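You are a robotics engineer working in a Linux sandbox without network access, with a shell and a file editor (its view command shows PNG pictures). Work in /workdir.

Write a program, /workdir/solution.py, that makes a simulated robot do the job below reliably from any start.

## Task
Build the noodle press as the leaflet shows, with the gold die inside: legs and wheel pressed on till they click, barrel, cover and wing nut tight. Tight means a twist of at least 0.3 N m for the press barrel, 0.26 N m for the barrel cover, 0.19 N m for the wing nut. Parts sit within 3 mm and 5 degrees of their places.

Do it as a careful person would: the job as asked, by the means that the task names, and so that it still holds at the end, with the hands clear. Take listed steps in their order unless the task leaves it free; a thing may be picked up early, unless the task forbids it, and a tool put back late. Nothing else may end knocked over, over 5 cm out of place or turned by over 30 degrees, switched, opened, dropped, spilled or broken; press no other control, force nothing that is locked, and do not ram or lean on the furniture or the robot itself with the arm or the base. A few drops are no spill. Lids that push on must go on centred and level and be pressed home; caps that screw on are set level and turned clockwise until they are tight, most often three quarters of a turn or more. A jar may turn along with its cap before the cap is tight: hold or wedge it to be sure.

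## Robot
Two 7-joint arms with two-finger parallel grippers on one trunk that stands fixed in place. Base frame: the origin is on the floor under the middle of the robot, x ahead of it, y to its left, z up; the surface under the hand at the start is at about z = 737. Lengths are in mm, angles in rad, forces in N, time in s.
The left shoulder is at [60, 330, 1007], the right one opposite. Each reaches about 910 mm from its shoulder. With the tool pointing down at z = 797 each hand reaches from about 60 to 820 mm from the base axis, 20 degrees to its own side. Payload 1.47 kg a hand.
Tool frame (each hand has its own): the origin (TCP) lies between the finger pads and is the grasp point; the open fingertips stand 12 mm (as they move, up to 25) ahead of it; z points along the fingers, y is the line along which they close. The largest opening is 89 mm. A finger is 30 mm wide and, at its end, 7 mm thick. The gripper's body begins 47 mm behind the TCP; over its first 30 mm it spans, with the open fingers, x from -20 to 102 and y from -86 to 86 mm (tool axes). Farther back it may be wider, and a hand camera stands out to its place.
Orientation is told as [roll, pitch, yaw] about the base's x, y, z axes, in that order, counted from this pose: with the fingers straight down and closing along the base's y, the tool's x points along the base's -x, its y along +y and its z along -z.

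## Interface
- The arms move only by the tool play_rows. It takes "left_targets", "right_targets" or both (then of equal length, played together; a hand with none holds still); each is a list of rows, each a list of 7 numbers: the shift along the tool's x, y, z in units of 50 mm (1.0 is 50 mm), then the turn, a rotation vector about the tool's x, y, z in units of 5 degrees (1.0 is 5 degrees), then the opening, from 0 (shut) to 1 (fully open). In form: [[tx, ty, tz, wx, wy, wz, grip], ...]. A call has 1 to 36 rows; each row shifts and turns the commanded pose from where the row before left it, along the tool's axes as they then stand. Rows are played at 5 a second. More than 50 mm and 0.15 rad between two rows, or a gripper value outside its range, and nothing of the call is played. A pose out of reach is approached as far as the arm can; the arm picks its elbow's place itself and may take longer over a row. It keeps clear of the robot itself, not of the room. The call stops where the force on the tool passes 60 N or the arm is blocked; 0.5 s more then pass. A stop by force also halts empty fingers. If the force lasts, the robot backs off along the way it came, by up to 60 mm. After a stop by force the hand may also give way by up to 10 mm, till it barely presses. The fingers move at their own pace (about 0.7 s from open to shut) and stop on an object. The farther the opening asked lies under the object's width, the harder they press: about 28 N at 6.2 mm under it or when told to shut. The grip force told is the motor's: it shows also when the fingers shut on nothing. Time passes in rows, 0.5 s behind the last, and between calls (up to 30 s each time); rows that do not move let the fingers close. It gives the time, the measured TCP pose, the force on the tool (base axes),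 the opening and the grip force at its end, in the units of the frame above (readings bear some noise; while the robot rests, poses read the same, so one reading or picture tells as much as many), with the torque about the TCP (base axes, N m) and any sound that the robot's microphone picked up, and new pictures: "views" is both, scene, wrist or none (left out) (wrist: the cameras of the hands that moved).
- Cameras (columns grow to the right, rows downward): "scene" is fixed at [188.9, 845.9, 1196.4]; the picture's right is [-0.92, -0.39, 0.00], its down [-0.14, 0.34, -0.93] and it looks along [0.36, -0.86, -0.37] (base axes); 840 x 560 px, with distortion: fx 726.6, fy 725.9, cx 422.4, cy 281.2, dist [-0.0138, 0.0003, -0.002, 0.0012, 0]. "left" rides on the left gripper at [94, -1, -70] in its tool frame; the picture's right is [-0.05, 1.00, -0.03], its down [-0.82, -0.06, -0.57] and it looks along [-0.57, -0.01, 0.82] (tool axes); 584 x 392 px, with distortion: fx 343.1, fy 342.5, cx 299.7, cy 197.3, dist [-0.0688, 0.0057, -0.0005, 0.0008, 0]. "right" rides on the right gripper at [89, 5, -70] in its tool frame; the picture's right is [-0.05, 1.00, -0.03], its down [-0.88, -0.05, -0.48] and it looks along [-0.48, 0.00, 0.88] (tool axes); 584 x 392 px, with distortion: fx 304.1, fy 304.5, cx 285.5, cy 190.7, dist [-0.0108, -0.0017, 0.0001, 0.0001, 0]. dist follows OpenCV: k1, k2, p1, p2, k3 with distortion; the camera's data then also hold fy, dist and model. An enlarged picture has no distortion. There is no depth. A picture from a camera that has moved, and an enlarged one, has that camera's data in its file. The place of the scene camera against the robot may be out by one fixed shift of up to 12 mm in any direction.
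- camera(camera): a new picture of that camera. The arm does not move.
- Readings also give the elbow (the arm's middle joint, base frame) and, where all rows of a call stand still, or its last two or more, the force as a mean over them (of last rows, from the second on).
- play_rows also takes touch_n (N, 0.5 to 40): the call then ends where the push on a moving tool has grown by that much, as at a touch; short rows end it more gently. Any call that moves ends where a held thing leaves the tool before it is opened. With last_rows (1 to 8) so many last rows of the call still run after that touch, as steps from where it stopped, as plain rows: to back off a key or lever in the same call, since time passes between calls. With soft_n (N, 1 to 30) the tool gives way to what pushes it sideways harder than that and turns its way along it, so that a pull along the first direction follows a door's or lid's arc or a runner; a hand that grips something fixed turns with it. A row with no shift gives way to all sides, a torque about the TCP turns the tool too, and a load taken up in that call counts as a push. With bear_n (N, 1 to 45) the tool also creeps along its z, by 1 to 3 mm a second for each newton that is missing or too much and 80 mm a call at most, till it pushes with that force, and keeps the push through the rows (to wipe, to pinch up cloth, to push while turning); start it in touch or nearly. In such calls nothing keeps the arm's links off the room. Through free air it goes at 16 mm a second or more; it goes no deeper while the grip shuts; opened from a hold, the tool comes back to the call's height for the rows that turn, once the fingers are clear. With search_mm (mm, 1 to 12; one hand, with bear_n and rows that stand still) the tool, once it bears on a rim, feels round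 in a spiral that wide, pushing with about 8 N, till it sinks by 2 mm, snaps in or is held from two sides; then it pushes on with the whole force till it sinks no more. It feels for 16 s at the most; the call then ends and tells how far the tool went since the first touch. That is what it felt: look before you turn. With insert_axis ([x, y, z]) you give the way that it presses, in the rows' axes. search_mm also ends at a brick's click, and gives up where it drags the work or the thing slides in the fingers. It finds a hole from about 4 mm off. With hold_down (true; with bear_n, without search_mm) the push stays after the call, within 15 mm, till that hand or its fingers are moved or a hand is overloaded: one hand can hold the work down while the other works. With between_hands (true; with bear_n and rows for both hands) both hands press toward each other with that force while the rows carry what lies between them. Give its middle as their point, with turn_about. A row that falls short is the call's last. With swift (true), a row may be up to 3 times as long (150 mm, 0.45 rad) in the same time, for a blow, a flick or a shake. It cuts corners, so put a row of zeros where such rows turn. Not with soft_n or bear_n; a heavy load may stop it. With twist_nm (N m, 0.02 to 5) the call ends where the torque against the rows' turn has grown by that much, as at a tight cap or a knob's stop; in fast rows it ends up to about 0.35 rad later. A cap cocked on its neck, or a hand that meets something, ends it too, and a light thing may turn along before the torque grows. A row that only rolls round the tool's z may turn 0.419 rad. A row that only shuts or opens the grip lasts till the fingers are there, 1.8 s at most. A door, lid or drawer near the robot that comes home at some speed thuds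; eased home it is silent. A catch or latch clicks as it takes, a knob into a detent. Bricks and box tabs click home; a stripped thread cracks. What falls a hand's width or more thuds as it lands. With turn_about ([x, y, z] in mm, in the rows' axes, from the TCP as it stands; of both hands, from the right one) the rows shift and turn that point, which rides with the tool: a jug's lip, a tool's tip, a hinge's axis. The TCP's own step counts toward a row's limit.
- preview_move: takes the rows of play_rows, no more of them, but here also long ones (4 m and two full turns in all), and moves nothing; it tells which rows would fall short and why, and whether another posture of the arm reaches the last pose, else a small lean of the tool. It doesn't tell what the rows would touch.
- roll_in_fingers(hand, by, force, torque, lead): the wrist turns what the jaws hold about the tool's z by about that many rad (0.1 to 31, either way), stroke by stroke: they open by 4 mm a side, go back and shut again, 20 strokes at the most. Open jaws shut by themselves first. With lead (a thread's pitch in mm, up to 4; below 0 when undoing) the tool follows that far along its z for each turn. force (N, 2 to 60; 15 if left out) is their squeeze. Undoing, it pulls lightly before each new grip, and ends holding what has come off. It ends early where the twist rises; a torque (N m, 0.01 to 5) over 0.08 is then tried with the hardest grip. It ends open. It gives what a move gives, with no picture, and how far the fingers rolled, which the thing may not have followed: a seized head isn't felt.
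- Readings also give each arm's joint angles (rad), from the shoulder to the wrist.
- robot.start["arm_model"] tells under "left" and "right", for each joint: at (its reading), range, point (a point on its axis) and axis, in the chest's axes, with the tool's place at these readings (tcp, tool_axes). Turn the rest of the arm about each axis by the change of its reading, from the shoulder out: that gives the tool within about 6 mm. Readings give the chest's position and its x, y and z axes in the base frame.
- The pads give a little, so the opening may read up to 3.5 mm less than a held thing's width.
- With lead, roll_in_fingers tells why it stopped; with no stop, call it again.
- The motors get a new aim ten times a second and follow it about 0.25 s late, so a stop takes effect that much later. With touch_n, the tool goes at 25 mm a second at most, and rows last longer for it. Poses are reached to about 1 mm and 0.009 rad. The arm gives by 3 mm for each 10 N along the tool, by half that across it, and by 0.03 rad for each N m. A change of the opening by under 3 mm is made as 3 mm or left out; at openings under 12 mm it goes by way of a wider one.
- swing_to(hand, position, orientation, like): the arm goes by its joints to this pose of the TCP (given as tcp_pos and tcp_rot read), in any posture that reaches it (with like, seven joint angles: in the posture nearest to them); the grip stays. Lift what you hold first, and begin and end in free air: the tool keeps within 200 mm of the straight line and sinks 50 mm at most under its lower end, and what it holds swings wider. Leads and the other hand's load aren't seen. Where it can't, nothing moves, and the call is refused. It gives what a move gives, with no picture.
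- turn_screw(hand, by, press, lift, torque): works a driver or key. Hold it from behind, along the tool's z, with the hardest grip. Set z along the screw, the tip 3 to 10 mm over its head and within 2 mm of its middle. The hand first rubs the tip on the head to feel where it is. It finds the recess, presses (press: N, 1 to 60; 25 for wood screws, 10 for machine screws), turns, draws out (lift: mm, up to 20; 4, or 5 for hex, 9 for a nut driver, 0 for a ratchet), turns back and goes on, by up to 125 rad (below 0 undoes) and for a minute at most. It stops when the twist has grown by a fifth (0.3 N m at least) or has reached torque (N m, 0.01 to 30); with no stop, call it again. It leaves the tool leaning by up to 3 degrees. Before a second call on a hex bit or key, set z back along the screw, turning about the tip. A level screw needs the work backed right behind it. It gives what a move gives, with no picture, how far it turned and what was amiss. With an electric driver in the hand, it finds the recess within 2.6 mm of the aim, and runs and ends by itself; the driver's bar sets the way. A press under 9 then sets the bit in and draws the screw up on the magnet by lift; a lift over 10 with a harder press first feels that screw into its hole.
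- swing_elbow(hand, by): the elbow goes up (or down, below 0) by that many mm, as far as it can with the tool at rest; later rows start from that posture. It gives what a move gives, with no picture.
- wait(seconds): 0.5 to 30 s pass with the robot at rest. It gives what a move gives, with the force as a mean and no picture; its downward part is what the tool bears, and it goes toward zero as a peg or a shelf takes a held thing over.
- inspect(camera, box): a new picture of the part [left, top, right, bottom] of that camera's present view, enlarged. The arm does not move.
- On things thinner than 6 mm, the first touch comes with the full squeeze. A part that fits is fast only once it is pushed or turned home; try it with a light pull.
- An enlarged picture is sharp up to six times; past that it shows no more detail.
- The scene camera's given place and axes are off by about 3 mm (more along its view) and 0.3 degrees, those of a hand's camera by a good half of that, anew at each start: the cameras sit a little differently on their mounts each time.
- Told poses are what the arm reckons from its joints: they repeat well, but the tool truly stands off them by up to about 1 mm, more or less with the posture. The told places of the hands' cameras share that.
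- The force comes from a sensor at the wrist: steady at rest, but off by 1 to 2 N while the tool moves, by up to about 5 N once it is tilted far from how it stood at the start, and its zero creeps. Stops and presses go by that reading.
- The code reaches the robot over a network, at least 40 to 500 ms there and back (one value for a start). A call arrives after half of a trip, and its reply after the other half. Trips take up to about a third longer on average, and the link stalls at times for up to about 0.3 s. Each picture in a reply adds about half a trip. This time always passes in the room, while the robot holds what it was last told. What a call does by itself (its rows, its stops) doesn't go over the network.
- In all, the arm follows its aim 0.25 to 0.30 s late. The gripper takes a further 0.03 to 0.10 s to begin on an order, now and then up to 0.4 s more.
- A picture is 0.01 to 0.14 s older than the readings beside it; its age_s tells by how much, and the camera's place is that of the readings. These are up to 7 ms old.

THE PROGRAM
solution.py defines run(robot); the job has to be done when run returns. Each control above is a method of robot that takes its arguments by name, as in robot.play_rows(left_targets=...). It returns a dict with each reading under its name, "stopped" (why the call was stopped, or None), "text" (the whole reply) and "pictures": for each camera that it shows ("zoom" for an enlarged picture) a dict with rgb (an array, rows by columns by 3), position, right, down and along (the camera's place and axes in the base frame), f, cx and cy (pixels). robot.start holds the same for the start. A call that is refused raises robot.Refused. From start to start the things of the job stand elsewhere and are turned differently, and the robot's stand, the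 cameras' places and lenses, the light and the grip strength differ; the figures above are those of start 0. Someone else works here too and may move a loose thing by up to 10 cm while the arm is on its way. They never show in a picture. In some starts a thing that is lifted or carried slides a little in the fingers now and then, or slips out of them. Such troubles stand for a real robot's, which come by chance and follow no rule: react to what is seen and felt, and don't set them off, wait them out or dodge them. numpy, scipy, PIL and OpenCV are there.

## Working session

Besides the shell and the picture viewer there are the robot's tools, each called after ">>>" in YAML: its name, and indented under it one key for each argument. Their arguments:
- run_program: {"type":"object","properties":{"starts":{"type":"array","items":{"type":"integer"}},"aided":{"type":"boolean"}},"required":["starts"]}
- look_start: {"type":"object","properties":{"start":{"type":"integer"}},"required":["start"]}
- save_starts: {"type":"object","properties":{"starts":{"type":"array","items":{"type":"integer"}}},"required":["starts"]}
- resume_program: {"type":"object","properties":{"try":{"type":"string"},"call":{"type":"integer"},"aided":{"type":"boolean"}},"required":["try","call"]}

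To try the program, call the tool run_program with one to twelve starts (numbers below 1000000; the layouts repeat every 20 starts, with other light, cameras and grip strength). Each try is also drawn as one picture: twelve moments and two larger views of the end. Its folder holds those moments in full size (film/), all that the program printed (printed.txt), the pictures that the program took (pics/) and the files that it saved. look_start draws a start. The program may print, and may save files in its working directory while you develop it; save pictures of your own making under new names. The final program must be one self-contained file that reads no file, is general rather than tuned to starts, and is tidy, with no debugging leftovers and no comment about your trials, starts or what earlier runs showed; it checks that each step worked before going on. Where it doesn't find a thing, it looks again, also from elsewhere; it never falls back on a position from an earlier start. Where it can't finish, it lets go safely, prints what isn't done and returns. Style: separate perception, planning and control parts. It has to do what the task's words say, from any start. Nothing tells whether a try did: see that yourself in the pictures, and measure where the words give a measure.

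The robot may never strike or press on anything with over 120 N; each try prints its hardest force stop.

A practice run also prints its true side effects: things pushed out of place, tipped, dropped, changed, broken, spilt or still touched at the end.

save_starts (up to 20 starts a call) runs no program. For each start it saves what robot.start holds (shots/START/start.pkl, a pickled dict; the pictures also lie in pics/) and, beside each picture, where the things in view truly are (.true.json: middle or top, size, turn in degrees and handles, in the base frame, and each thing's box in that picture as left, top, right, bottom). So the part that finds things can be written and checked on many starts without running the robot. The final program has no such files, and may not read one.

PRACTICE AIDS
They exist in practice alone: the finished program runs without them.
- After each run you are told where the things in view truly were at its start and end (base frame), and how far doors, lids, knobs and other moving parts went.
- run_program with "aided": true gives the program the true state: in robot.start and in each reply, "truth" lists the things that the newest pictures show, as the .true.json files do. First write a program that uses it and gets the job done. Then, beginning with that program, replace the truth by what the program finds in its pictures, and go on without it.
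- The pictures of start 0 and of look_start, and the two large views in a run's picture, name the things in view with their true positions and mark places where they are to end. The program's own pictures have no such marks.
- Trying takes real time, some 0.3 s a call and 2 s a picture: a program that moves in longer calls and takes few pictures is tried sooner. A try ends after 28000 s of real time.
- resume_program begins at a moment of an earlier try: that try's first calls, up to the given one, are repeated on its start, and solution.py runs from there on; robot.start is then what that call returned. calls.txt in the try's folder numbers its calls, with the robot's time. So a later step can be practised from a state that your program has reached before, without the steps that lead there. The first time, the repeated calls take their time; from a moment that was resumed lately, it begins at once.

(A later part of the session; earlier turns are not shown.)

```bash
cd /workdir; cat src/00*.py src/10*.py
```

```text
"""Builds the noodle press with two arms.

The file has five parts: geometry (shapes of the kit), perception (fitting those shapes to edges in
the hand cameras' pictures), planning (reach, clearance and grasps), control (guarded arm moves) and
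the job (the leaflet's steps, each one checked). Lengths are in mm, angles in rad, forces in N.
"""
import contextlib
import itertools
from dataclasses import dataclass, field, replace
from functools import cached_property

import cv2
import numpy as np
from scipy import ndimage
from scipy.spatial import cKDTree
from scipy.spatial.transform import Rotation

# ======================================================================================
# Geometry
# ======================================================================================

X, Y, Z = np.eye(3)
DEG = np.pi / 180
DOWN = np.diag([-1.0, 1.0, -1.0])
HANDS = ("left", "right")
OTHER = {"left": "right", "right": "left"}
SIDE = {"left": 1, "right": -1}
norm = np.linalg.norm


def unit(v):
    return v / (norm(v, axis=-1, keepdims=True) + 1e-12)


def wrap(angle, period=2 * np.pi):
    return (angle + period / 2) % period - period / 2


def heading(v):
    return np.arctan2(v[1], v[0])


def level(angle):
    """The level unit vector with this heading."""
    return np.array([np.cos(angle), np.sin(angle), 0.0])


def angle_between(a, b):
    return np.arctan2(norm(np.cross(a, b)), a @ b)


def turn(vector):
    return cv2.Rodrigues(np.asarray(vector, float))[0]


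def turn_vector(matrix):
    return Rotation.from_matrix(matrix).as_rotvec()


def turn_onto(a, b):
    """The smallest turn that takes direction a to direction b."""
    return turn(unit(np.cross(a, b)) * angle_between(a, b))


def square_grid(reach, step):
    line = np.arange(-round(reach / step), round(reach / step) + 1) * step
    return np.stack(np.meshgrid(line, line), -1).reshape(-1, 2)


@dataclass(frozen=True, eq=False)
class Pose:
    p: np.ndarray = field(default_factory=lambda: np.zeros(3))
    R: np.ndarray = field(default_factory=lambda: np.eye(3))

    def __call__(self, points):
        return np.asarray(points) @ self.R.T + self.p

    def __matmul__(self, other):
        return Pose(self(other.p), self.R @ other.R)

    @property
    def axis(self):
        return self.R[:, 2]

    def inverse(self):
        return Pose(-self.p @ self.R, self.R.T)

    def local(self, points):
        return (np.asarray(points) - self.p) @ self.R

    def shifted(self, by):
        return Pose(self.p + by, self.R)

    def backed(self, by):
        return self.shifted(-by * self.axis)

    def turned(self, matrix, about):
        return Pose(about + matrix @ (self.p - about), matrix @ self.R)


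class Lathe:
    """A solid of revolution about z, given by its closed (radius, height) profile."""

    def __init__(self, profile, at=(0, 0), faint=()):
        self.profile = np.array(profile, float)
        self.at = np.array([*at, 0.0])
        self.rims = [tuple(c) for i, c in enumerate(self.profile) if c[0] > 0 and i not in faint]
        self.r, self.h = self.profile.T
        self.dr, self.dh = (np.roll(self.profile, -1, 0) - self.profile).T

    def creases(self, step):
        for r, h in self.rims:
            a = np.linspace(0, 2 * np.pi, max(16, int(2 * np.pi * r / step)), endpoint=False) + r + h
            yield self.at + np.c_[r * np.cos(a), r * np.sin(a), h + 0 * a], np.c_[-np.sin(a), np.cos(a), 0 * a]

    def skin(self, step):
        section = [(r + t * dr, h + t * dh) for r, h, dr, dh in zip(self.r, self.h, self.dr, self.dh)
                   for t in np.arange(0, 1, step / max(step, np.hypot(dr, dh)))]
        return np.vstack([points for points, _ in Lathe(section, self.at[:2]).creases(step)])

    def outlines(self, eye, step):
        eye = eye - self.at
        for r, h, dr, dh in zip(self.r, self.h, self.dr, self.dh):
            if abs(dh) < 4 or r <= 0:
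                continue
            c = (r + dr * (eye[2] - h) / dh) / (np.hypot(*eye[:2]) + 1e-9)
            count = max(2, int(abs(dh) / step))
            for side in (-1, 1) if abs(c) < 0.95 else ():
                out = level(heading(eye) + side * np.arccos(c))
                run = dr * out + dh * Z
                yield (self.at + r * out + h * Z + np.outer((np.arange(count) + 0.5) / count, run),
                       np.tile(unit(run), (count, 1)))

    def blocks(self, points, rays):
        """Which of the rays from these points run into the solid."""
        o = points - self.at
        dh = np.where(np.abs(self.dh) < 1e-3, 1e-3, self.dh)
        slope = self.dr / dh
        rise = o[:, 2:] - self.h
        r0, r1 = self.r + slope * rise, slope * rays[:, 2:]
        a = (rays[:, :2] ** 2).sum(1)[:, None] - r1 ** 2
        b = (o * rays)[:, :2].sum(1)[:, None] - r0 * r1
        square = b * b - a * ((o[:, :2] ** 2).sum(1)[:, None] - r0 ** 2)
        hit = np.zeros(len(o), bool)
        for sign in (-1, 1):
            t = (sign * np.sqrt(np.abs(square)) - b) / (a + 1e-12)
            along = (rise + t * rays[:, 2:]) / dh
            hit |= ((square > 0) & (t > 0.2) & (along >= 0) & (along <= 1)).any(1)
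        return hit


class Slab:
    """A convex anticlockwise outline with round holes, drawn out from low to high along a frame's z."""

    def __init__(self, outline, low, high, holes=(), frame=Pose()):
        self.outline, self.low, self.high = np.array(outline, float), low, high
        self.holes, self.frame = holes, frame
        self.sides = np.roll(self.outline, -1, 0) - self.outline

    def creases(self, step):
        for h in (self.low, self.high):
            for corner, side in zip(self.outline, self.sides):
                count = max(1, int(norm(side) / step))
                flat = corner + np.outer((np.arange(count) + 0.5) / count, side)
                yield (self.frame(np.c_[flat, np.full(count, h)]),
                       np.tile(self.frame.R[:, :2] @ unit(side), (count, 1)))
            for x, y, r in self.holes:
                for points, tangents in Lathe([(r, h)], (x, y)).creases(step / 3):
                    yield self.frame(points), tangents @ self.frame.R.T

    def outlines(self, eye, step):
        return ()

    def covers(self, flat):
        inward = unit(self.sides[:, ::-1] * [-1, 1])
        inside = (flat @ inward.T > (self.outline * inward).sum(1)).all(1)
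        for x, y, r in self.holes:
            inside &= norm(flat - (x, y), axis=1) > r
        return inside

    def skin(self, step):
        flat = square_grid(np.abs(self.outline).max(), step)
        flat = flat[self.covers(flat)]
        top = self.frame(np.c_[flat, np.full(len(flat), self.high)])
        return np.vstack([top, *(points for points, _ in self.creases(step))])

    def blocks(self, points, rays):
        o, d = self.frame.local(points), rays @ self.frame.R
        hit = np.zeros(len(o), bool)
        for h in np.linspace(self.low, self.high, 4):
            t = (h - o[:, 2]) / (d[:, 2] + 1e-12)
            hit |= (t > 0.2) & self.covers(o[:, :2] + t[:, None] * d[:, :2])
        return hit


class Strokes:
    """Straight edges with no body behind them."""

    def __init__(self, ends):
        self.ends = np.array(ends, float)

    def creases(self, step):
        for a, b in self.ends:
            points = np.linspace(a, b, int(norm(b - a) / step) + 1)
            yield points, np.tile(unit(b - a), (len(points), 1))

    def skin(self, step):
        return self.ends[:, 0]

    def outlines(self, eye, step):
        return ()

    def blocks(self, points, rays):
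        return np.zeros(len(points), bool)


def rounded_box(x0, x1, y0, y1, radius):
    centres = [(x1 - radius, y1 - radius), (x0 + radius, y1 - radius),
               (x0 + radius, y0 + radius), (x1 - radius, y0 + radius)]
    return [np.array(c) + radius * level((k + i / 4) * np.pi / 2)[:2] for k, c in enumerate(centres) for i in range(5)]


class Shape:
    """A part's solids in kit units, standing on z = 0.

    It looks the same after each period of spin (0: round); lying is its tilt when it rests on its side.
    """

    def __init__(self, name, solids, step, period=0.0, lying=None):
        self.name, self.solids, self.step, self.period, self.lying = name, solids, step, period, lying
        self.creases = [c for solid in solids for c in solid.creases(step)]
        self.corners = np.vstack([points for points, _ in self.creases])
        self.skin = np.vstack([solid.skin(4) for solid in solids])
        self.radius = norm(self.corners[:, :2], axis=1).max()
        self.height = self.corners[:, 2].max()
        self.middle = np.round((self.corners.min(0) + self.corners.max(0)) / 2 * (1, 1, 10)) / (1, 1, 10)
        self.extent = norm(self.corners - self.middle, axis=1).max()


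@dataclass(frozen=True, eq=False)
class Thing:
    """A shape at a pose; scale is the kit's mm per unit, and score tells how well pictures bear it out."""
    shape: Shape
    pose: Pose
    scale: float
    score: float = 0.0

    def point(self, local):
        return self.pose(np.asarray(local, float) * self.scale)

    def at(self, pose):
        return replace(self, pose=pose)

    def shifted(self, by):
        return self.at(self.pose.shifted(by))

    def upright(self):
        return self.at(self.pose.turned(turn_onto(self.pose.axis, Z), self.middle))

    @cached_property
    def middle(self):
        return self.point(self.shape.middle)

    @cached_property
    def corners(self):
        return self.point(self.shape.corners)

    @property
    def extent(self):
        return self.shape.extent * np.max(self.scale)

    @property
    def tilt(self):
        return angle_between(self.pose.axis, Z)

    def hides(self, points, eye):
        """Which points this thing hides from the eye."""
        rays = unit(eye - points)
        toward = self.middle - points
        near = (toward * toward).sum(1) - (toward * rays).sum(1) ** 2 < (self.extent + 1) ** 2
        hidden = np.zeros(len(points), bool)
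        if near.any():
            o, d = self.pose.local(points[near]) / self.scale, unit(rays[near] @ self.pose.R / self.scale)
            hidden[near] = np.any([solid.blocks(o, d) for solid in self.shape.solids], 0)
        return hidden

    def edges(self, eye, others=(), most=2000):
        """Points and tangents of the edges that show from the eye, in kit units."""
        local_eye = self.pose.local(eye) / self.scale
        lines = self.shape.creases + [o for s in self.shape.solids for o in s.outlines(local_eye, self.shape.step)]
        points, tangents = (np.vstack(column) for column in zip(*lines))
        thin = max(1, len(points) // most)
        points, tangents = points[::thin], tangents[::thin]
        for thing in (self, *others):
            shown = ~thing.hides(self.point(points), eye)
            points, tangents = points[shown], tangents[shown]
        return points, tangents




EDGEWISE = Pose(R=np.c_[X, Z, -Y])
CORNERS = [(40, 40), (-40, 40), (40, -40), (-40, -40)]
POCKETS = [(79.7, 29.9), (79.7, -29.9)]
BOARD = np.array([(-323, -157, -20.2), (340, 98.6, -11.7)])
BASE_BLOCK = np.array([(-63.75, -57.85, -11), (105.3, 57.85, 0)])


def spun(angle):
    return Pose(R=turn(Z * angle))


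def tube(inner, outer, low, high, at=(0, 0)):
    return Lathe([(inner, low), (outer, low), (outer, high), (inner, high)], at)


BASE = Shape("base", [Slab(rounded_box(*BASE_BLOCK.T[:2].ravel(), 10), -11, 0, [(*c, 5.1) for c in CORNERS]),
                      tube(22.7, 24.5, 0, 3.5), *[tube(19.7, 22.6, 0, 2.9, at) for at in POCKETS]], 3, 2 * np.pi)
DIE = Shape("die", [Lathe([(0, 0), (18.3, 0), (19, 0.7), (19, 9.2), (18.3, 10), (0, 10)])], 1.5)
BOWL = Shape("bowl", [Lathe([(0, 0), (21.4, 0), (21.4, 4.2), (31.5, 19.9), (31.5, 28.8), (30.8, 29.5), (29.2, 29.5),
                             (28.9, 28.9), (28.9, 19.45), (19.1, 4.6), (0, 4.6)])], 2)
LEG = Shape("leg", [Lathe([(0, 0), (3.55, 0), (4.55, 1), (4.55, 8.9), (6.55, 8.9), (6.55, 58.5), (2.95, 58.5),
                           (2.95, 65.7), (1.9, 66.9), (0, 66.9)])], 1, lying=90 * DEG)
PLATE = Shape("plate", [Slab(rounded_box(-49.85, 49.85, -49.85, 49.85, 8.3), 0, 4.5,
                             [(*c, 3.7) for c in CORNERS] + [(0, 0, 16.6)]),
                        Lathe([(16.6, 4.5), (24.2, 4.5), (24.2, 16.2), (23.7, 17), (20.4, 17), (19.6, 16.2),
                               (19.6, 13.2), (16.6, 13.2)])], 2.5, np.pi / 2)
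RING = Shape("ring", [Lathe([(19.5, 0), (23.7, 0), (23.7, 6.2), (20.4, 6.2), (19.5, 5.3)])], 1.5)
BARREL = Shape("barrel", [Lathe([(25, 0), (27.4, 0), (27.4, 18.85), (26.95, 19.95), (21.25, 19.95), (21.25, 72.3),
                                 (20.55, 73), (18.6, 73), (17.7, 72.1), (17.7, 17), (25, 17)])], 2, lying=96.6 * DEG)
PISTON = Shape("piston", [Lathe([(0, 0), (17, 0), (17, 11), (16.4, 11.65), (5.3, 11.65), (5.3, 74.9), (3.3, 74.9),
                                 (3.3, 106.9), (2.55, 107.9), (0, 107.9)])], 1.2, lying=98 * DEG)
COVER = Shape("cover", [Lathe([(21.6, 0), (24.6, 0), (24.6, 12.7), (24, 13.4), (10.05, 13.4), (10.05, 21.25),
                               (9.45, 21.85), (6.1, 21.85), (5.6, 21.25), (5.6, 10), (21.6, 10)])], 1.5)
WHEEL = Shape("wheel", [Lathe([(30.4, 0.45), (33, 0.45), (34.9, 2.65), (34.9, 6.8), (33, 9), (30.4, 9), (28.3, 6.8),
                               (28.3, 2.65)]),
                        Lathe([(3.7, 0), (11.6, 0), (11.6, 17.3), (10.9, 18.2), (4.8, 18.2), (3.7, 17)]),
                        *[Slab(rounded_box(11.6, 28.3, -2.85, 2.85, 0)[::5], 1.95, 7.1, frame=spun(k * np.pi / 2))
                          for k in range(4)]], 2, np.pi / 2)
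RIM_HEIGHT = 4.7
WASHER = Shape("washer", [Lathe([(3.67, 0), (9.92, 0), (9.92, 2.3), (9.62, 2.6), (4.17, 2.6), (3.67, 2.1)])], 0.8)
WING = [(6.5, 2.75), (12.1, 5.95), (15.3, 12.55), (13.8, 17.3), (9.2, 16.6), (5.45, 8.25)]
NUT = Shape("nut", [tube(4.1, 6.6, 0, 8.5), *[Slab(WING, -1.63, 1.63, frame=spun(a * DEG) @ EDGEWISE)
                                              for a in (90, -90)]], 0.8, np.pi, lying=90 * DEG)
TIPPED = 118.5 * DEG
STANDS = Shape("stands", [
    Slab(rounded_box(-243, -73, -128, -105, 0)[::5], -11.7, 0.1),
    *[Slab(rounded_box(x - 4, x + 4, -21, 62, 0)[::5], -11.7, -1.6) for x in (-191, -133)],
    *[tube(0, 12.5, -11.7, -5, (x, -116.4)) for x in (125, 187.5, 250)],
    *[tube(0, r, -11.7, top, (x, -41.5)) for x in (154.5, 208.4) for r, top in ((6.6, -5), (3, 1))],
    tube(0, 19.5, -11.7, -5, (-278.8, -41.5))], 3)

FULL_OPENING = 88.8
FINGER = Shape("finger", [Slab(rounded_box(-15.5, 15.5, -0.3, 7.5, 0)[::5], -15, 0),
                          Slab(rounded_box(-15.5, 15.5, -70, 0, 0)[::5], -7.5, 0.3, frame=EDGEWISE),
                          Slab(rounded_box(-14, 14, -70, -14, 0)[::5], -11, -7.5, frame=EDGEWISE),
                          Slab(rounded_box(-17, 17, -70, -37, 0)[::5], -32, -11, frame=EDGEWISE)], 10)
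FINGER_OUTLINE = np.array([[(-16, 0.33, -33), (-16, 0.33, -5)], [(-11.7, 0.33, -0.05), (10.4, 0.33, -0.05)],
                           [(13.45, 3.1, 0.03), (13.45, 6.4, 0.03)], [(14.45, 7.38, -3.5), (14.45, 7.38, -11.5)],
                           [(11.8, 10.36, -17.5), (11.8, 10.43, -33)]])


def fingertip(opening):
    """How far the fingertips stand ahead of the TCP; they swing on 55 mm links."""
    return np.sqrt(55 ** 2 - (opening / 2 - 8.935) ** 2) - 30.04


@dataclass(frozen=True)
class Grip:
    """Where a shape is taken: at a radius, between two heights.

    Only soft parts aren't gripped with all force. Fingertips that come within graze mm of the ground go right down.
    The part may drop by some mm into its seat, so that the fingers stay clear.
    """
    radius: float
    low: float
    high: float
    squeeze: float = FULL_OPENING
    graze: float = 3.0
    drop: float = 1.2


GRIPS = {DIE: Grip(19, 0.7, 9.2), BOWL: Grip(31.5, 19.9, 28.8), LEG: Grip(6.55, 25, 58.5), PLATE: Grip(24.2, 6, 16.2),
         RING: Grip(23.7, 0, 6.2, squeeze=2.3), BARREL: Grip(21.25, 26, 72), PISTON: Grip(5.3, 50, 74.9),
         COVER: Grip(24.6, 0, 12.7), WHEEL: Grip(11.6, 8, 17.3), WASHER: Grip(10, 0, 2.3, drop=3.6),
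         NUT: Grip(15.5, 10, 15.5, graze=6, drop=0)}


@dataclass(frozen=True)
class Hue:
    """Bounds on one channel of a part's colour against the board; they have some leeway against other ground."""
    channel: int
    low: float = -np.inf
    high: float = np.inf
    leeway: float = 0.4

    def excess(self, tones, on_board):
        beyond = max(self.low - tones[self.channel], tones[self.channel] - self.high)
        return max(0.0, beyond - (0.0 if on_board else self.leeway))


RED, BLUE = Hue(0, low=0.25), Hue(0, high=-0.35, leeway=0.15)
GREY, GOLDEN = Hue(1, low=0.22), Hue(1, high=-0.25, leeway=0)
BRIGHT, DARK = Hue(2, low=0.3), Hue(2, high=-0.4)


@dataclass(frozen=True)
class Step:
    """One part's place in the press.

    The seat is given in the kit units of the first part named in on; a second one there gives the axis. The part
    first meets the press entry units above the seat, and may be let go slack mm above it. A part with a thread goes
    travel units below the seat until it is tight by twist N m; brace names the part that would turn along with it.
    """
    name: str
    shape: Shape
    on: tuple
    seat: tuple
    entry: float
    slack: float
    hues: tuple = ()
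    clicks: bool = False
    twist: float = 0.0
    travel: float = 0.0
    brace: str = None


STEPS = {step.name: step for step in (
    Step("black die", DIE, ("base",), (*POCKETS[0], 0), 2.9, 2.2, (GREY, DARK)),
    Step("white die", DIE, ("base",), (*POCKETS[1], 0), 2.9, 2.2, (GREY, BRIGHT)),
    Step("bowl", BOWL, ("base",), (0, 0, 0), 3.5, 2.3),
    *(Step(f"leg {k + 1}", LEG, ("base",), (*at, -8.9), 8.9, 4.5, clicks=True) for k, at in enumerate(CORNERS)),
    Step("collar plate", PLATE, ("base",), (0, 0, 49.8), 8.4, 2.2, (RED,)),
    Step("gold die", DIE, ("collar plate",), (0, 0, 13.2), 3.8, 2, (GOLDEN,)),
    Step("sealing ring", RING, ("collar plate", "gold die"), (0, 0, 17), 6.2, 5.5, (BLUE,)),
    Step("barrel", BARREL, ("collar plate",), (0, 0, 13.5), 9.7, 2.5, twist=0.3, travel=6.5),
    Step("piston", PISTON, ("barrel",), (0, 0, 17), 56, 8),
    Step("cover", COVER, ("barrel", "piston"), (0, 0, 69.6), 55.4, 2.5, (GOLDEN,), twist=0.26, travel=6.5),
    Step("wheel", WHEEL, ("cover", "piston"), (0, 0, 28.5), 33.3, 7, (DARK,), clicks=True),
    Step("washer", WASHER, ("wheel",), (0, 0, 18.2), 14.8, 6, (GREY,)),
    Step("wing nut", NUT, ("wheel",), (0, 0, 26.2), 7.1, 4, (GOLDEN,), twist=0.19, travel=5.4, brace="wheel"))}
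```

```bash
cd /workdir; cat src/26*.py
```

```text
def track(guesses, view, spread, others, reach=6.0):
    """The best fit, in one near view, of any of the guesses."""
    best = replace(guesses[0], score=0.0)
    for guess in guesses:
        best = max(best, fit(guess, [view], spread, reach, others, slack=0.02), key=lambda thing: thing.score)
        if best.score > 0.62:
            break
    return best


def track_held(guess, view, tool, opening):
    """Where a held thing is, which may have slid down or swung in the fingers. The ring is squeezed oval there."""
    if guess.shape is RING:
        squash = 1 - opening / grip_width(guess)
        oval = replace(guess, pose=guess.pose @ spun(heading(tool.R[:, 0] @ guess.pose.R)),
                       scale=guess.scale * np.array([1 + squash, 1 - squash, 1]))
        return replace(track([oval], view, freedom((3, 0.3, 0.3), 0, axes=tool.R), ()), scale=guess.scale)
    pad = tool((0, 0, 15))
    guesses = [guess.at(guess.pose.turned(turn(swing * tool.R[:, 1]), pad).shifted(-slide * Z))
               for slide, swing in ((0, 0), (10, 0), (20, 0), (0, 0.2), (0, -0.2), (0, 0.4), (0, -0.4))]
    spread = freedom((4, 1, 4), (0.04, 0.1, 0.04), 0.08 * bool(guess.shape.period), axes=tool.R, axis=guess.pose.axis)
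    return track(guesses, view, spread, ())


def rescaled(thing, scale):
    return moved(thing, np.r_[np.zeros(6), scale / thing.scale - 1])


def fit_base(guess, views, coarse, rise=6.0):
    """The base, which is level, with its size fitted too."""
    return fit(guess, showing(views, guess), freedom((6, 6, rise), 0, 0.03, 0.03), 3 * coarse, slack=0.8, coarse=coarse)


def find_base(views, surface):
    """The base, seen from afar on a surface of about this height, or None."""
    models = [Thing(BASE, spun(a).shifted((surface + 25) * Z), 1.15) for a in np.arange(0, 2 * np.pi, 6 * DEG)]
    found = [(fit(guess, [view], freedom((8, 8, 0.1), 0, 0.06, 0.04), 0, coarse=4), view)
             for guess, view in proposals(models, views, lambda p, margin: norm(p[..., :2], axis=-1) < 900, (), 4)]
    base, source = max(found, key=lambda pair: pair[0].score, default=(None, None))
    if base is None or base.score < 0.48:
        return None
    sight = base.middle - source.camera.p
    along = [moved(base, np.r_[k * sight, 0, 0, 0, k]) for k in np.arange(-0.06, 0.061, 0.005)]
    return max(along, key=lambda b: sum(agreement(b, view, 2.0) for view in views) - abs(b.scale - 1.15))


def vicinity(thing, reach):
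    """A region for the middles of things near this one; their edges, which are asked for with a margin, lie wider."""
    def region(points, margin):
        return norm((points - thing.middle)[..., :2], axis=-1) < reach + thing.extent * (margin > 0) + margin
    return region


class Scene:
    """What is known of the work place: the board, the base, the parts, and which of these are mounted."""
    BY_SIZE = (PLATE, WHEEL, BARREL, BOWL, COVER, PISTON, RING, DIE, LEG, WASHER, NUT)
    CERTAIN, CLEAR, DOUBTFUL = 0.7, 0.54, 0.3

    def __init__(self, base):
        self.things, self.mounted = {"base": base}, []
        self.board = replace(base, shape=STANDS)

    @property
    def base(self):
        return self.things["base"]

    def others(self, name):
        return [thing for key, thing in self.things.items() if key != name]

    def regauged(self, base):
        """The same scene round a base of better known size."""
        scene = Scene(base)
        scene.things = {**{name: rescaled(thing, base.scale) for name, thing in self.things.items()}, "base": base}
        return scene

    def in_area(self, points, margin):
        """Which points lie on the board or near it."""
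        flat, (low, high) = self.board.pose.local(points)[..., :2], BOARD[:, :2] * self.board.scale
        return ((flat > low - 90 - margin) & (flat < high + 70 + margin)).all(-1)

    def ground(self, points):
        """The heights of base, board or table under points, where these lie well within their edges."""
        heights = np.full(len(points), BOARD[0, 2])
        for thing, (low, high) in ((self.board, BOARD), (self.base, BASE_BLOCK)):
            local = thing.pose.local(points) / thing.scale
            heights[((local > low + 3) & (local < high - 3))[:, :2].all(1)] = high[2]
        return self.board.pose.p[2] + self.board.scale * heights

    def above_ground(self, thing):
        """The thing, raised if it seems to be sunk into what it lies on."""
        return thing.shifted(Z * np.clip((self.ground(thing.corners) - thing.corners[:, 2]).max(), 0, 6))

    def fallen(self, thing):
        """The thing as it would lie if it fell straight down."""
        fall = (thing.corners[:, 2] - self.ground(thing.corners)).min()
        return thing.shifted(-fall * Z)

    def merit(self, name, thing, views):
        """A sighting's score, less what speaks against it: its colour, its height, or another part in its place."""
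        others, (table, board) = self.others(name), self.board.point(BOARD)[:, 2]
        if not all(apart(thing, other) for other in others if other.shape is thing.shape):
            return 0.0
        tones = colour(thing, views, others)
        on_board = np.allclose(self.ground(thing.middle + 1.2 * thing.extent * np.array([X, -X, Y, -Y])), board)
        off_colour = 0 if tones is None else sum(hue.excess(tones, on_board) for hue in STEPS[name].hues)
        return thing.score - 0.02 * max(0.0, table - 6 - thing.corners[:, 2].min()) - 1.2 * off_colour

    def sightings(self, shape, tier, views, region, height, others, count):
        """Fits of a shape to whatever looks like it in the region, on ground of about this height."""
        models = [Thing(shape, Pose(R=R), self.base.scale) for R in rests(shape, tier)]
        models = [model.shifted(Z * (height - model.corners[:, 2].min())) for model in models]
        return [confirm(guess, view, views, others) for guess, view in proposals(models, views, region, others, count)]

    def identify(self, names, views, enough):
        """Enters those parts that show well enough in the views; gives the doubtful sightings, likeliest first."""
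        doubtful, floors = [], [(self.in_area, self.board.point(BOARD[1])[2])]
        if "collar plate" in self.mounted:
            plate = self.things["collar plate"]
            floors.append((vicinity(plate, plate.extent), plate.middle[2]))
        for tier, shape, floor in itertools.product(range(4), self.BY_SIZE, floors):
            wanted = [name for name in names if STEPS[name].shape is shape and name not in self.things]
            if not wanted:
                continue
            found = self.sightings(shape, tier, views, *floor, self.others(None), len(wanted) + 7)
            rated = [(self.merit(name, thing, views), name, thing) for thing in found for name in wanted]
            for merit, name, thing in sorted(rated, key=lambda entry: -entry[0]):
                if name not in self.things and merit > enough and self.merit(name, thing, views) > enough:
                    self.things[name] = thing
                elif merit > self.DOUBTFUL:
                    doubtful.append((merit, name, thing))
        return [entry[1:] for entry in sorted(doubtful, key=lambda entry: -entry[0]) if entry[1] not in self.things]

    def recognise(self, name, guess, views):
        """The part as near views show it at about the guessed place, or None."""
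        others, height = self.others(name), guess.corners[:, 2].min()
        found = [confirm(guess, views[0], views, others)]
        for tier, enough in enumerate([self.CERTAIN] * 3 + [0.6]):
            if max(self.merit(name, thing, views) for thing in found) < enough:
                found += self.sightings(guess.shape, tier, views, vicinity(guess, 30), height, others, 2)
        best = max(found, key=lambda thing: self.merit(name, thing, views))
        return best if self.merit(name, best, views) > self.CLEAR else None

    def follow_press(self, views):
        """Finds the base anew, and takes the mounted parts along if it has moved."""
        def carried(base):
            return [part.at(base.pose @ old.pose.inverse() @ part.pose) for part in map(self.things.get, self.mounted)]

        old = self.base
        guesses = [old, *self.sightings(BASE, 0, views, vicinity(old, 120), old.corners[:, 2].min(), (), 2)]
        seen = max((confirm(guess, views[0], views, carried(guess)) for guess in guesses), key=lambda base: base.score)
        seen = seen.upright().shifted((old.middle - seen.middle) * Z)
        if seen.score > 0.45 and norm(seen.corners - old.corners, axis=1).max() > 2.5:
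            self.things["base"] = seen
            for name, part in zip(self.mounted, carried(seen)):
                self.things[name] = part.shifted((self.seat(STEPS[name]).middle - part.middle) * (1, 1, 0))

    def seat(self, step):
        """The part as it is to sit on the parts under it."""
        under, guide = self.things[step.on[0]], self.things[step.on[-1]]
        place = under.point(step.seat) + (guide.middle - under.middle) * (1, 1, 0)
        return Thing(step.shape, Pose(place, self.base.pose.R), self.base.scale)

    def is_seated(self, step):
        thing, seat = self.things[step.name], self.seat(step)
        off = thing.middle - seat.middle
        askew = abs(wrap(heading(seat.pose.R.T @ thing.pose.R[:, 0]), PLATE.period)) if thing.shape is PLATE else 0
        return (norm(off[:2]) < 2.8 and -5 - step.travel * thing.scale < off[2] < (step.slack + 1 if step.clicks else 3)
                and max(thing.tilt, askew) < 4 * DEG)

    def is_screwed_down(self, step):
        thing = self.things[step.name]
        return (self.seat(step).middle - thing.middle)[2] > 0.5 * step.travel * thing.scale
```

```bash
cd /workdir; cat src/30*.py
```

```text
# ======================================================================================
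# Planning
# ======================================================================================

BLOCKED = 30.0
ROOM = 10.0
STANDOFF = 55.0
HOVER = 35.0
SPINS = np.arange(24) * 15 * DEG


def stacked(poses):
    return np.array([pose.p for pose in poses]), np.array([pose.R for pose in poses])


class Kinematics:
    """An arm's joint angles, with the elbow up, for poses of its tool."""

    def __init__(self, model, chest):
        self.rest = np.array(model["at"])
        self.points, self.axes = chest(model["point"]), unit(np.array(model["axis"]) @ chest.R.T)
        self.tool = chest @ Pose(np.array(model["tcp"]), np.array(model["tool_axes"]).T)
        self.shoulder, self.roll_sign = self.points[0], np.sign(self.axes[6] @ self.tool.axis)

    def forward(self, joints):
        """The tool's places and axes, and how fast each joint shifts (in 300 mm) and turns it."""
        R, p, hinges = np.tile(np.eye(3), (len(joints), 1, 1)), np.zeros((len(joints), 3)), []
        for axis, point, angles in zip(self.axes, self.points, (joints - self.rest).T):
            hinges.append((R @ axis, p + R @ point))
            R = R @ Rotation.from_rotvec(np.outer(angles, axis)).as_matrix()
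            p = hinges[-1][1] - R @ point
        places = p + R @ self.tool.p
        rates = np.stack([np.c_[np.cross(axis, places - point) / 300, axis] for axis, point in hinges], -1)
        return places, R @ self.tool.R, rates

    def solve(self, poses):
        """Joint angles for the poses, and a cost that grows as they near the arm's limits."""
        places, axes = stacked(poses)
        joints = np.tile([0, 0.2, 0, 1.5, 0, 1.3, 0], (len(poses), 1))
        joints[:, 0] = heading((places - 250 * axes[:, :, 2] - self.shoulder).T) * self.axes[0][2]
        for _ in range(16):
            reached, R, rates = self.forward(joints)
            rates[:, :, 2] = 0
            miss = np.c_[(places - reached) / 300, np.cross(R[:, :, 2], axes[:, :, 2])]
            across = rates.transpose(0, 2, 1)
            change = (across @ np.linalg.solve(rates @ across + 1e-3 * np.eye(6), miss[..., None]))[..., 0]
            joints += change / np.maximum(1, np.abs(change).max(1, keepdims=True) / 0.4)
            joints[:, 3] = np.maximum(joints[:, 3], 0.5)
        roll = np.arctan2((R[:, :, 1] * axes[:, :, 0]).sum(1), (R[:, :, 0] * axes[:, :, 0]).sum(1))
        joints[:, 6] = wrap(joints[:, 6] + self.roll_sign * roll)
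        elbow, forearm, wrist, roll = joints.T[3:]
        nearness = np.c_[0.65 - elbow, elbow - 2.8, 0.35 - wrist, wrist - 2.5, np.abs(roll) - 2.85] / 0.16
        strain = 4 * np.exp(np.minimum(nearness, 5)).sum(1) + 0.3 * forearm ** 2 + 0.05 * roll ** 2
        return joints, strain + 3000 * norm(miss, axis=1)

    def strain(self, poses):
        return self.solve(poses)[1]

    def strain_along(self, poses, way):
        return np.maximum(self.strain(poses), self.strain([pose.shifted(way) for pose in poses]))

    def sweep(self, start, joints, end):
        """Poses in a straight line from start to end, turning the way round that the wrist can."""
        swing = turn_vector(turn_onto(start.axis, end.axis))
        likely = self.roll_sign * (self.solve([end])[0][0, 6] - joints[6])
        roll = likely + wrap(heading((turn(swing) @ start.R).T @ end.R[:, 0]) - likely)
        count = int(max(norm(end.p - start.p) / 36, np.hypot(norm(swing), roll) / 0.138)) + 1
        return [Pose(start.p + t * (end.p - start.p), turn(t * swing) @ start.R @ turn(t * roll * Z))
                for t in np.linspace(0, 1, count + 1)]

    def within_reach(self, pose):
        """The pose, drawn toward the shoulder as far as needed."""
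        poses = [pose.shifted(k * level(heading(self.shoulder - pose.p))) for k in range(0, 300, 10)]
        return poses[int(np.argmax(self.solve(poses)[0][:, 3] > 0.85))]


class Hull:
    """Boxes round the gripper and its load, mirrored in y, each with the clearance that it should have.

    If swept, they take in the fingertips' way from this opening to that width.
    """

    def __init__(self, opening, width, load=None, swept=False):
        y, tip = opening / 2, fingertip(width)
        pad = width / 2 if swept else y
        boxes = [(-12, 12, pad, y + 7.5, tip - 15, tip, 1.2), (-15.5, 15.5, pad, y + 7.5, tip - 37, tip - 3, 1.2),
                 (-15.5, 15.5, y + 2, y + 12, tip - 37, tip - 15, 1.8), (-18, 18, y + 8, y + 38, -80, tip - 37, 3),
                 (-22, 22, -50, 50, -80, -42, 3), (-40, 40, -65, 65, -150, -75, 6), (-65, 0, -25, 25, -128, -88, 6),
                 (0, 110, -22, 22, -135, -85, 6), (68, 110, -22, 22, -100, -58, 6), (-55, 55, -55, 55, -300, -150, 10)]
        if load is not None:
            low, high = load.corners.min(0), load.corners.max(0)
            boxes.append((low[0], high[0], -high[1], high[1], low[2], high[2], 3))
        boxes = np.array(boxes, np.float32)
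        self.low, self.high, self.clearance = boxes[:, 0:6:2], boxes[:, 1:6:2], boxes[:, 6]
        shares = np.array(list(itertools.product((0, 0.5, 1), (0, 1), (0, 0.5, 1))))
        points = self.low[:, None] + shares * (self.high - self.low)[:, None]
        self.points = np.concatenate([points, points * (1, -1, 1)], 1).astype(np.float32)


def outside(points, low, high):
    """How far points lie outside a box."""
    beyond = np.maximum(low - points, points - high)
    return np.maximum(np.maximum(beyond[..., 0], beyond[..., 1]), beyond[..., 2])


class Space:
    """What a gripper has to keep clear of: points on things, and blocks given as (pose, low corner, high corner)."""

    def __init__(self, things, blocks=(), near=None):
        self.blocks = blocks
        points = np.vstack([thing.point(thing.shape.skin) for thing in things])
        kept = np.arange(len(points)) % 5 == 0
        if near is not None:
            distance = norm(points - near, axis=1)
            kept = (distance < 80) | kept & (distance < 350)
        self.points = np.vstack([1e4 * Z, points[kept]]).astype(np.float32)

    def gaps(self, poses, hull):
        """For each pose, the gap round each of the hull's boxes."""
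        places, axes = (a.astype(np.float32) for a in stacked(poses))
        local = (self.points - places[:, None]) @ axes
        local[..., 1] = np.abs(local[..., 1])
        close = outside(local, hull.low.min(0), hull.high.max(0)) < 32
        close[:, 0] = True
        firsts = np.cumsum(close.sum(1)) - close.sum(1)
        gaps = np.minimum.reduceat(outside(local[close][:, None], hull.low, hull.high), firsts)
        corners = hull.points.reshape(-1, 3) @ axes.transpose(0, 2, 1) + places[:, None]
        for pose, low, high in self.blocks:
            gaps = np.minimum(gaps, outside(pose.local(corners), low, high).reshape(*gaps.shape, -1).min(2))
        return gaps

    def crowding(self, poses, hull):
        return 6 * np.exp(np.minimum(-self.gaps(poses, hull) / hull.clearance, 5)).sum(1)


@dataclass(frozen=True, eq=False)
class Grasp:
    """A hand's pose on a thing of some width, and either the pose to carry it to or the arc to turn it by."""
    cost: float = BLOCKED
    hand: str = None
    width: float = 0.0
    pick: Pose = None
    place: Pose = None
    arc: float = 0.0

    @property
    def opening(self):
        return min(FULL_OPENING, self.width + ROOM)


def grip_width(thing):
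    return 2 * GRIPS[thing.shape].radius * thing.scale


def needs_tipping(thing):
    """Whether it is the nut on its side: one wing then lies too flat on the ground for a finger."""
    return thing.shape is NUT and abs(thing.tilt - NUT.lying) < 0.25


def tipped(nut):
    """The nut as it lies once both its wings are pressed down."""
    R = turn(heading(nut.pose.axis) * Z) @ turn(TIPPED * Y)
    return nut.at(nut.pose.turned(R @ nut.pose.R.T, nut.middle - 6 * Z))


def holds(thing, lean):
    """Costs and tool poses, in a thing's frame, of ways to hold it with the fingers leaning off its axis."""
    grip, width = GRIPS[thing.shape], grip_width(thing)
    tip, R = fingertip(width), turn(Y * lean) @ DOWN
    line = np.outer(np.linspace(grip.low, grip.high, 61) * thing.scale, Z)
    length = np.ptp(line[:, 2])
    across = np.sin(lean) ** 2
    least = 1.5 + 2.5 * across * (thing.shape is not NUT)
    costs, poses = [], []
    for spot, aside, bite in itertools.product(line[[30, 45] if length > 20 else [30]], (0, -8, 8),
                                               least + np.array([-1, 0.5, 2, 4, 7.5, 12.5, 18.5])):
        pose = Pose(spot - R @ (aside, 0, tip - bite), R)
        x, _, z = pose.local(line).T
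        overlap = length * np.mean((np.abs(x) < 14) & (z < tip - least) & (z > tip - 36))
        if overlap > 0.5:
            shallow = across * max(0.0, 6 + 0.2 * width - bite) / 4
            costs.append(20 / overlap - 20 / min(length, 34) + abs(aside) / 8 + norm(spot - line[30]) / 25 + shallow)
            poses.append(pose)
    itself = Space([thing.at(Pose())], near=line[30])
    costs = costs + itself.crowding(poses, Hull(width + ROOM, width))
    return sorted(zip(costs, poses), key=lambda hold: hold[0])


def pinches(thing):
    """Grasps that pinch a thing from straight above, however it lies; skew, shallow and lopsided ones cost more."""
    points = np.vstack([thing.corners, thing.point(thing.shape.skin)])
    low, high = points[:, 2].min(), points[:, 2].max()
    for yaw, share, aside in itertools.product(SPINS + heading(thing.pose.axis), (0.06, 0.3, 0.6), (0, -0.6, 0.6)):
        spot = thing.middle + aside * thing.extent * level(yaw)
        tips = Pose(np.r_[spot[:2], max(low + share * (high - low), high - 45)], turn(yaw * Z) @ DOWN)
        local = tips.local(points)
        local = local[(np.abs(local[:, 0]) < 14) & (local[:, 2] < -1)]
        width = np.ptp(local[:, 1]) if len(local) else 0
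        if 4 < width < FULL_OPENING - 4:
            a, b = (local[side * local[:, 1] > (side * local[:, 1]).max() - 1].mean(0) for side in (1, -1))
            cost = 20 * angle_between(a - b, Y) + 50 / max(a[2], b[2]) ** 2 + 5 * abs(aside)
            yield Grasp(cost, None, width, tips @ Pose(np.array([0, (a + b)[1] / 2, -fingertip(width)])))


def righting(thing):
    """The turn, as far as a hand can lean, that brings a thing to the nearest tilt at which it rests."""
    tilt = min((0, thing.shape.lying or 0, TIPPED * (thing.shape is NUT)), key=lambda rest: abs(rest - thing.tilt))
    return turn(unit(np.cross(Z, thing.pose.axis)) * np.clip(tilt - thing.tilt, -0.7, 0.7))


def lined_up(tool, held, seat):
    """The tool's pose at which the thing that it holds sits in the seat."""
    R = turn_onto(held.pose.axis, Z)
    if held.shape is PLATE:
        R = turn(Z * wrap(heading(seat.pose.R[:, 0]) - heading(R @ held.pose.R[:, 0]), PLATE.period)) @ R
    return tool.turned(R, held.pose.p).shifted(seat.pose.p - held.pose.p)


def slant_cost(poses):
    return 3.5 * np.arccos(np.clip(-stacked(poses)[1][:, 2, 2], -1, 1))


def repeat_cost(pick, failed):
    return sum(4.0 for old in failed if norm(turn_vector(old.R.T @ pick.R)) < 0.3 and norm(old.p - pick.p) < 12)


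class Planner:
    """Chooses poses and ways that the arms can reach and that keep clear of the scene."""
    LEANS = np.outer([0, 8, 16, 24, 32, 50, 60, 70, 80, 90, 100, 110, 118], (DEG, -DEG)).ravel()[1:]

    def __init__(self, readings):
        chest = Pose(np.array(readings["chest position"]), np.array(readings["chest axes"]).T)
        self.arms = {hand: Kinematics(readings["arm_model"][hand], chest) for hand in HANDS}
        self.scene = None

    def space(self, without=None, near=None):
        """The scene with table, board and base; the leaflet leans behind the board, and the room is unknown beyond."""
        board, base, far = self.scene.board, self.scene.base, 3000
        low, high = BOARD * board.scale
        leaflet = board.pose @ Pose(np.array([0, high[1] + 30, low[2]]), turn(-28 * DEG * X))
        blocks = [(board.pose, -far, np.array([far, far, low[2]])), (board.pose, low - far * Z, high),
                  (base.pose, *(BASE_BLOCK * base.scale - (far * Z, 0 * Z))),
                  (leaflet, np.array([-270, 0, -50]), np.array([320, 150, 300])),
                  (board.pose, np.array([high[0] + 200, -far, -far]), far)]
        return Space([*self.scene.others(without), board], blocks, near)

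    def nearest_hand(self, point):
        return min(HANDS, key=lambda hand: norm(point - self.arms[hand].shoulder))

    def parking(self, hand):
        return Pose(self.arms[hand].shoulder + (250, 100 * SIDE[hand], 80), turn(Z * np.pi) @ DOWN)

    def station(self, hand, mount, centre, from_behind):
        """A high pose from which the hand's camera sees its half of the board round the centre pose."""
        yaw, depth = (np.pi, 120) if from_behind else (25 * DEG * SIDE[hand], -230)
        R = centre.R @ turn(Z * (np.pi / 2 + yaw)) @ turn(Y * 17 * DEG) @ DOWN
        return self.arms[hand].within_reach(Pose(centre((-200 * SIDE[hand], depth, 370)) - R @ mount.p, R))

    def viewpoint(self, hand, mount, joints, name, thing, distance, earlier):
        """A pose from which the hand's camera sees the thing freely, and from another side than the earlier eyes."""
        arm, others = self.arms[hand], self.scene.others(name)
        outward = np.cross(-Z, level(heading(thing.middle - arm.shoulder)))
        poses, costs = [], []
        for yaw, lean, extra in itertools.product(SPINS, (0, 0.25, 0.5), (0, 60)):
            R = turn(lean * outward) @ turn(yaw * Z) @ DOWN
            poses.append(Pose(thing.middle - R @ (mount.p + (distance + extra) * np.array([-0.5, 0, 0.866])), R))
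            costs.append(3 * lean + extra / 50)
        solved, strain = arm.solve(poses)
        costs += strain + 0.4 * np.abs(solved[:, 6] - joints[6])
        costs += 3 * self.space(near=thing.middle).crowding([p.backed(-20) for p in poses], Hull(FULL_OPENING, 0))
        points = thing.corners[::len(thing.corners) // 40]
        best = (np.inf, None)
        for k in np.argsort(costs):
            if costs[k] > best[0]:
                break
            eye = poses[k](mount.p)
            alike = sum(max(0.0, 0.65 - angle_between(eye - thing.middle, old - thing.middle)) for old in earlier)
            hidden = np.mean(np.any([other.hides(points, eye) for other in others], 0)) if others else 0
            best = min(best, (costs[k] + 15 * alike + 10 * hidden, k))
        return poses[best[1]]

    def route(self, hand, start, joints, end, hull):
        """Poses from start to end that rise over whatever is in the way."""
        poses, space = self.arms[hand].sweep(start, joints, end), self.space()
        heights = np.array([pose.p[2] for pose in poses])
        lifts = np.arange(0, 340, 12)
        for k, pose in enumerate(poses):
            tight = space.gaps([pose.shifted((lift - 8) * Z) for lift in lifts], hull).min(1) < 18
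            heights[k] += 0 if tight.all() else lifts[np.argmin(tight)]
        heights = ndimage.maximum_filter1d(np.where(heights > stacked(poses)[0][:, 2], heights, 0), 3)
        heights = np.maximum(heights, stacked(poses)[0][:, 2])
        heights = np.minimum(np.maximum.accumulate(heights), np.maximum.accumulate(heights[::-1])[::-1])
        return [*(pose.shifted((z - pose.p[2]) * Z) for pose, z in zip(poses, heights)), end]

    def transfer(self, step, failed):
        """The best grasp by which one hand can take a part and set it into its seat, unlike those that failed."""
        thing, seat = self.scene.things[step.name], self.scene.seat(step)
        width = grip_width(thing)
        hull = Hull(min(FULL_OPENING, width + ROOM), width, swept=True)
        here, there = self.space(step.name, thing.middle), self.space(step.name, seat.middle)
        drop, rise = GRIPS[thing.shape].drop * Z, (step.entry * thing.scale + HOVER) * Z
        best = Grasp()
        for lean, (from_spins, to_spins) in itertools.product(self.LEANS, self.spin_sets(thing)):
            frames = [thing.pose @ spun(a) for a in from_spins]
            frames = [frame for frame in frames if (frame.R @ turn(Y * lean))[2, 2] > np.cos(50 * DEG)]
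            if not frames or 3.5 * abs(lean) > best.cost:
                continue
            goals = [seat.pose @ spun(a) for a in to_spins]
            options = holds(thing, lean)
            picks, places = ([frame @ options[0][1] for frame in group] for group in (frames, goals))
            blind = 4.0 * (lean < -0.8)
            reach = {hand: (arm.strain_along(picks, 70 * Z) + 2 * slant_cost(picks),
                            arm.strain_along(places, rise) + slant_cost(places) + blind)
                     for hand, arm in self.arms.items()}
            least = min(a.min() + b.min() for a, b in reach.values())
            for cost, hold in options:
                if cost + least > best.cost:
                    break
                picks, places = ([frame @ hold for frame in group] for group in (frames, goals))
                taking = here.crowding(picks, hull) + here.crowding([p.backed(30) for p in picks], hull)
                taking += [repeat_cost(pick, failed) for pick in picks]
                if cost + least + taking.min() > best.cost:
                    continue
                setting = there.crowding([place.shifted(drop) for place in places], hull)
                for hand, (a, b) in reach.items():
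                    i, j = np.argmin(a + taking), np.argmin(b + setting)
                    total = cost + a[i] + taking[i] + b[j] + setting[j]
                    if total < best.cost:
                        best = Grasp(total, hand, width, picks[i], places[j])
        return best

    @staticmethod
    def spin_sets(thing):
        """Spins of the hand about a thing's axis where it lies, each set with those that go with it at its seat."""
        if thing.shape is PLATE:
            return [(SPINS[k::6], SPINS[k::6]) for k in (0, 2, 3, 4)]
        if thing.shape is NUT:
            return [] if needs_tipping(thing) else [(SPINS[::12], SPINS)]
        return [(SPINS + heading(thing.pose.R[2]), SPINS)]

    def free_spot(self, name, hand):
        """A place on the board that has room for a part, within the hand's reach and not far from the other's."""
        spots = self.scene.board.point([(x, y, BOARD[1, 2]) for x in range(-240, 280, 20) for y in range(-100, 60, 20)])
        offsets = self.space(name).points - spots[:, None]
        room = (norm(offsets[..., :2], axis=2) - np.clip(offsets[..., 2] - 10, 0, 100)).min(1)
        crowd = np.exp((self.scene.things[name].extent + 25 - room) / 12)
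        afar = np.max([norm(spots - arm.shoulder, axis=1) for arm in self.arms.values()], 0) / 200
        strain = self.arms[hand].strain([Pose(spot + 100 * Z, self.parking(hand).R) for spot in spots])
        return spots[np.argmin(crowd + afar + strain)]

    def relay(self, name, failed):
        """The best pinch by which a hand can lay an awkward part down at a free spot."""
        thing = self.scene.things[name]
        here, grasps = self.space(name, thing.middle), list(pinches(thing))
        costs = [grasp.cost + here.crowding([grasp.pick, grasp.pick.backed(30)], Hull(grasp.opening, grasp.width)).sum()
                 + repeat_cost(grasp.pick, failed) for grasp in grasps]
        laid = thing.at(thing.pose.turned(righting(thing), thing.middle))
        foot = np.r_[laid.middle[:2], laid.corners[:, 2].min()]
        best = Grasp()
        for hand, arm in self.arms.items() if grasps else ():
            change = laid.pose.shifted(self.free_spot(name, hand) - foot) @ thing.pose.inverse()
            total = costs + arm.strain([g.pick for g in grasps]) + arm.strain([change @ g.pick for g in grasps])
            if total.min() < best.cost:
                grasp = grasps[np.argmin(total)]
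                best = replace(grasp, cost=total.min(), hand=hand, place=change @ grasp.pick)
        return best

    def stroke(self, name, hands):
        """The grasp from above by which a part can best be turned clockwise."""
        thing = self.scene.things[name].upright()
        width = grip_width(thing)
        hull, space = Hull(width + ROOM, width), self.space(name, thing.middle)
        best = Grasp()
        for lean, hand in itertools.product(np.array([0, 6, 11, 16]) * DEG, hands):
            if 25 * lean > best.cost:
                break
            hold = min(holds(thing, lean), key=lambda h: h[0] + space.crowding([thing.pose @ h[1]], hull)[0])[1]
            if thing.shape is NUT:
                starts = [thing.pose @ spun(a) @ hold @ spun(a + b) for a in SPINS[::2] for b in (0, np.pi)]
            else:
                starts = [thing.pose @ spun(a) @ hold for a in SPINS]
            poses = [start.turned(turn(-a * Z), thing.pose.p) for start in starts for a in SPINS]
            joints, strain = self.arms[hand].solve(poses)
            strain = np.where(np.abs(joints[:, 6]) < 2.8, strain, np.inf).reshape(len(starts), -1)
            costs = np.maximum.accumulate(strain, 1) + 12 / (SPINS + 1e-3) + 25 * lean
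            i, j = np.unravel_index(np.argmin(costs), costs.shape)
            if costs[i, j] < best.cost:
                best = Grasp(costs[i, j], hand, width, starts[i], arc=SPINS[j])
        return best

    def brace(self, name, hand):
        """The grasp across the wheel's rim from the hand's own side, with its camera down out of the other's way."""
        wheel, arm = self.scene.things[name], self.arms[hand]
        width, rim = 2 * wheel.shape.radius * wheel.scale, wheel.point(RIM_HEIGHT * Z)
        poses = [Pose(rim, turn(yaw * Z) @ turn(-lean * DEG * Y) @ DOWN).backed(fingertip(width) - 8)
                 for yaw in SPINS for lean in (75, 82, 90)]
        toward_other = level(heading(self.arms[OTHER[hand]].shoulder - rim))
        costs = np.maximum(arm.strain(poses), arm.strain([pose.backed(STANDOFF + 10) for pose in poses]))
        costs += self.space(name, rim).crowding(poses, Hull(FULL_OPENING, width))
        costs += np.exp(-3 * stacked(poses)[1][:, :, 2] @ toward_other)
        return Grasp(costs.min(), hand, width, poses[np.argmin(costs)]) if costs.min() < BLOCKED else Grasp()

    def team(self, step):
        """The grasp that turns a part, and the other hand's that braces what would turn along, if anything does."""
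        if not step.brace:
            return self.stroke(step.name, HANDS), None
        pairs = [(self.stroke(step.name, [hand]), self.brace(step.brace, OTHER[hand])) for hand in HANDS]
        return min(pairs, key=lambda pair: pair[0].cost + pair[1].cost)

    def over(self, point, opening, yaws=SPINS, leans=(0, 0.1, 0.2)):
        """A hand and its pose with the fingertips, at this opening, on a point."""
        hull, space, options = Hull(opening, opening), self.space(near=point), []
        for hand, arm in self.arms.items():
            outward = np.cross(-Z, level(heading(point - arm.shoulder)))
            poses = [Pose(point, turn(lean * outward) @ turn(yaw * Z) @ DOWN).backed(fingertip(opening))
                     for yaw in yaws for lean in leans]
            costs = arm.strain(poses) + 8 * slant_cost(poses) + space.crowding([p.backed(4) for p in poses], hull)
            options.append(Grasp(costs.min(), hand, opening, poses[np.argmin(costs)]))
        return min(options, key=lambda grasp: grasp.cost)

    def tipping(self, nut):
        """A pose with the fingers' edges on the lying nut's wing tips, and the way that its raised wing goes down."""
        _, wing, axis = nut.pose.R.T
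        grasp = self.over(nut.point(13 * Z) + 16 * axis + 3 * Z, 22, SPINS[::12] + heading(axis), leans=[0])
        return grasp, 0.55 * level(heading(axis + 1.5 * wing[2] * wing)) - Z
```

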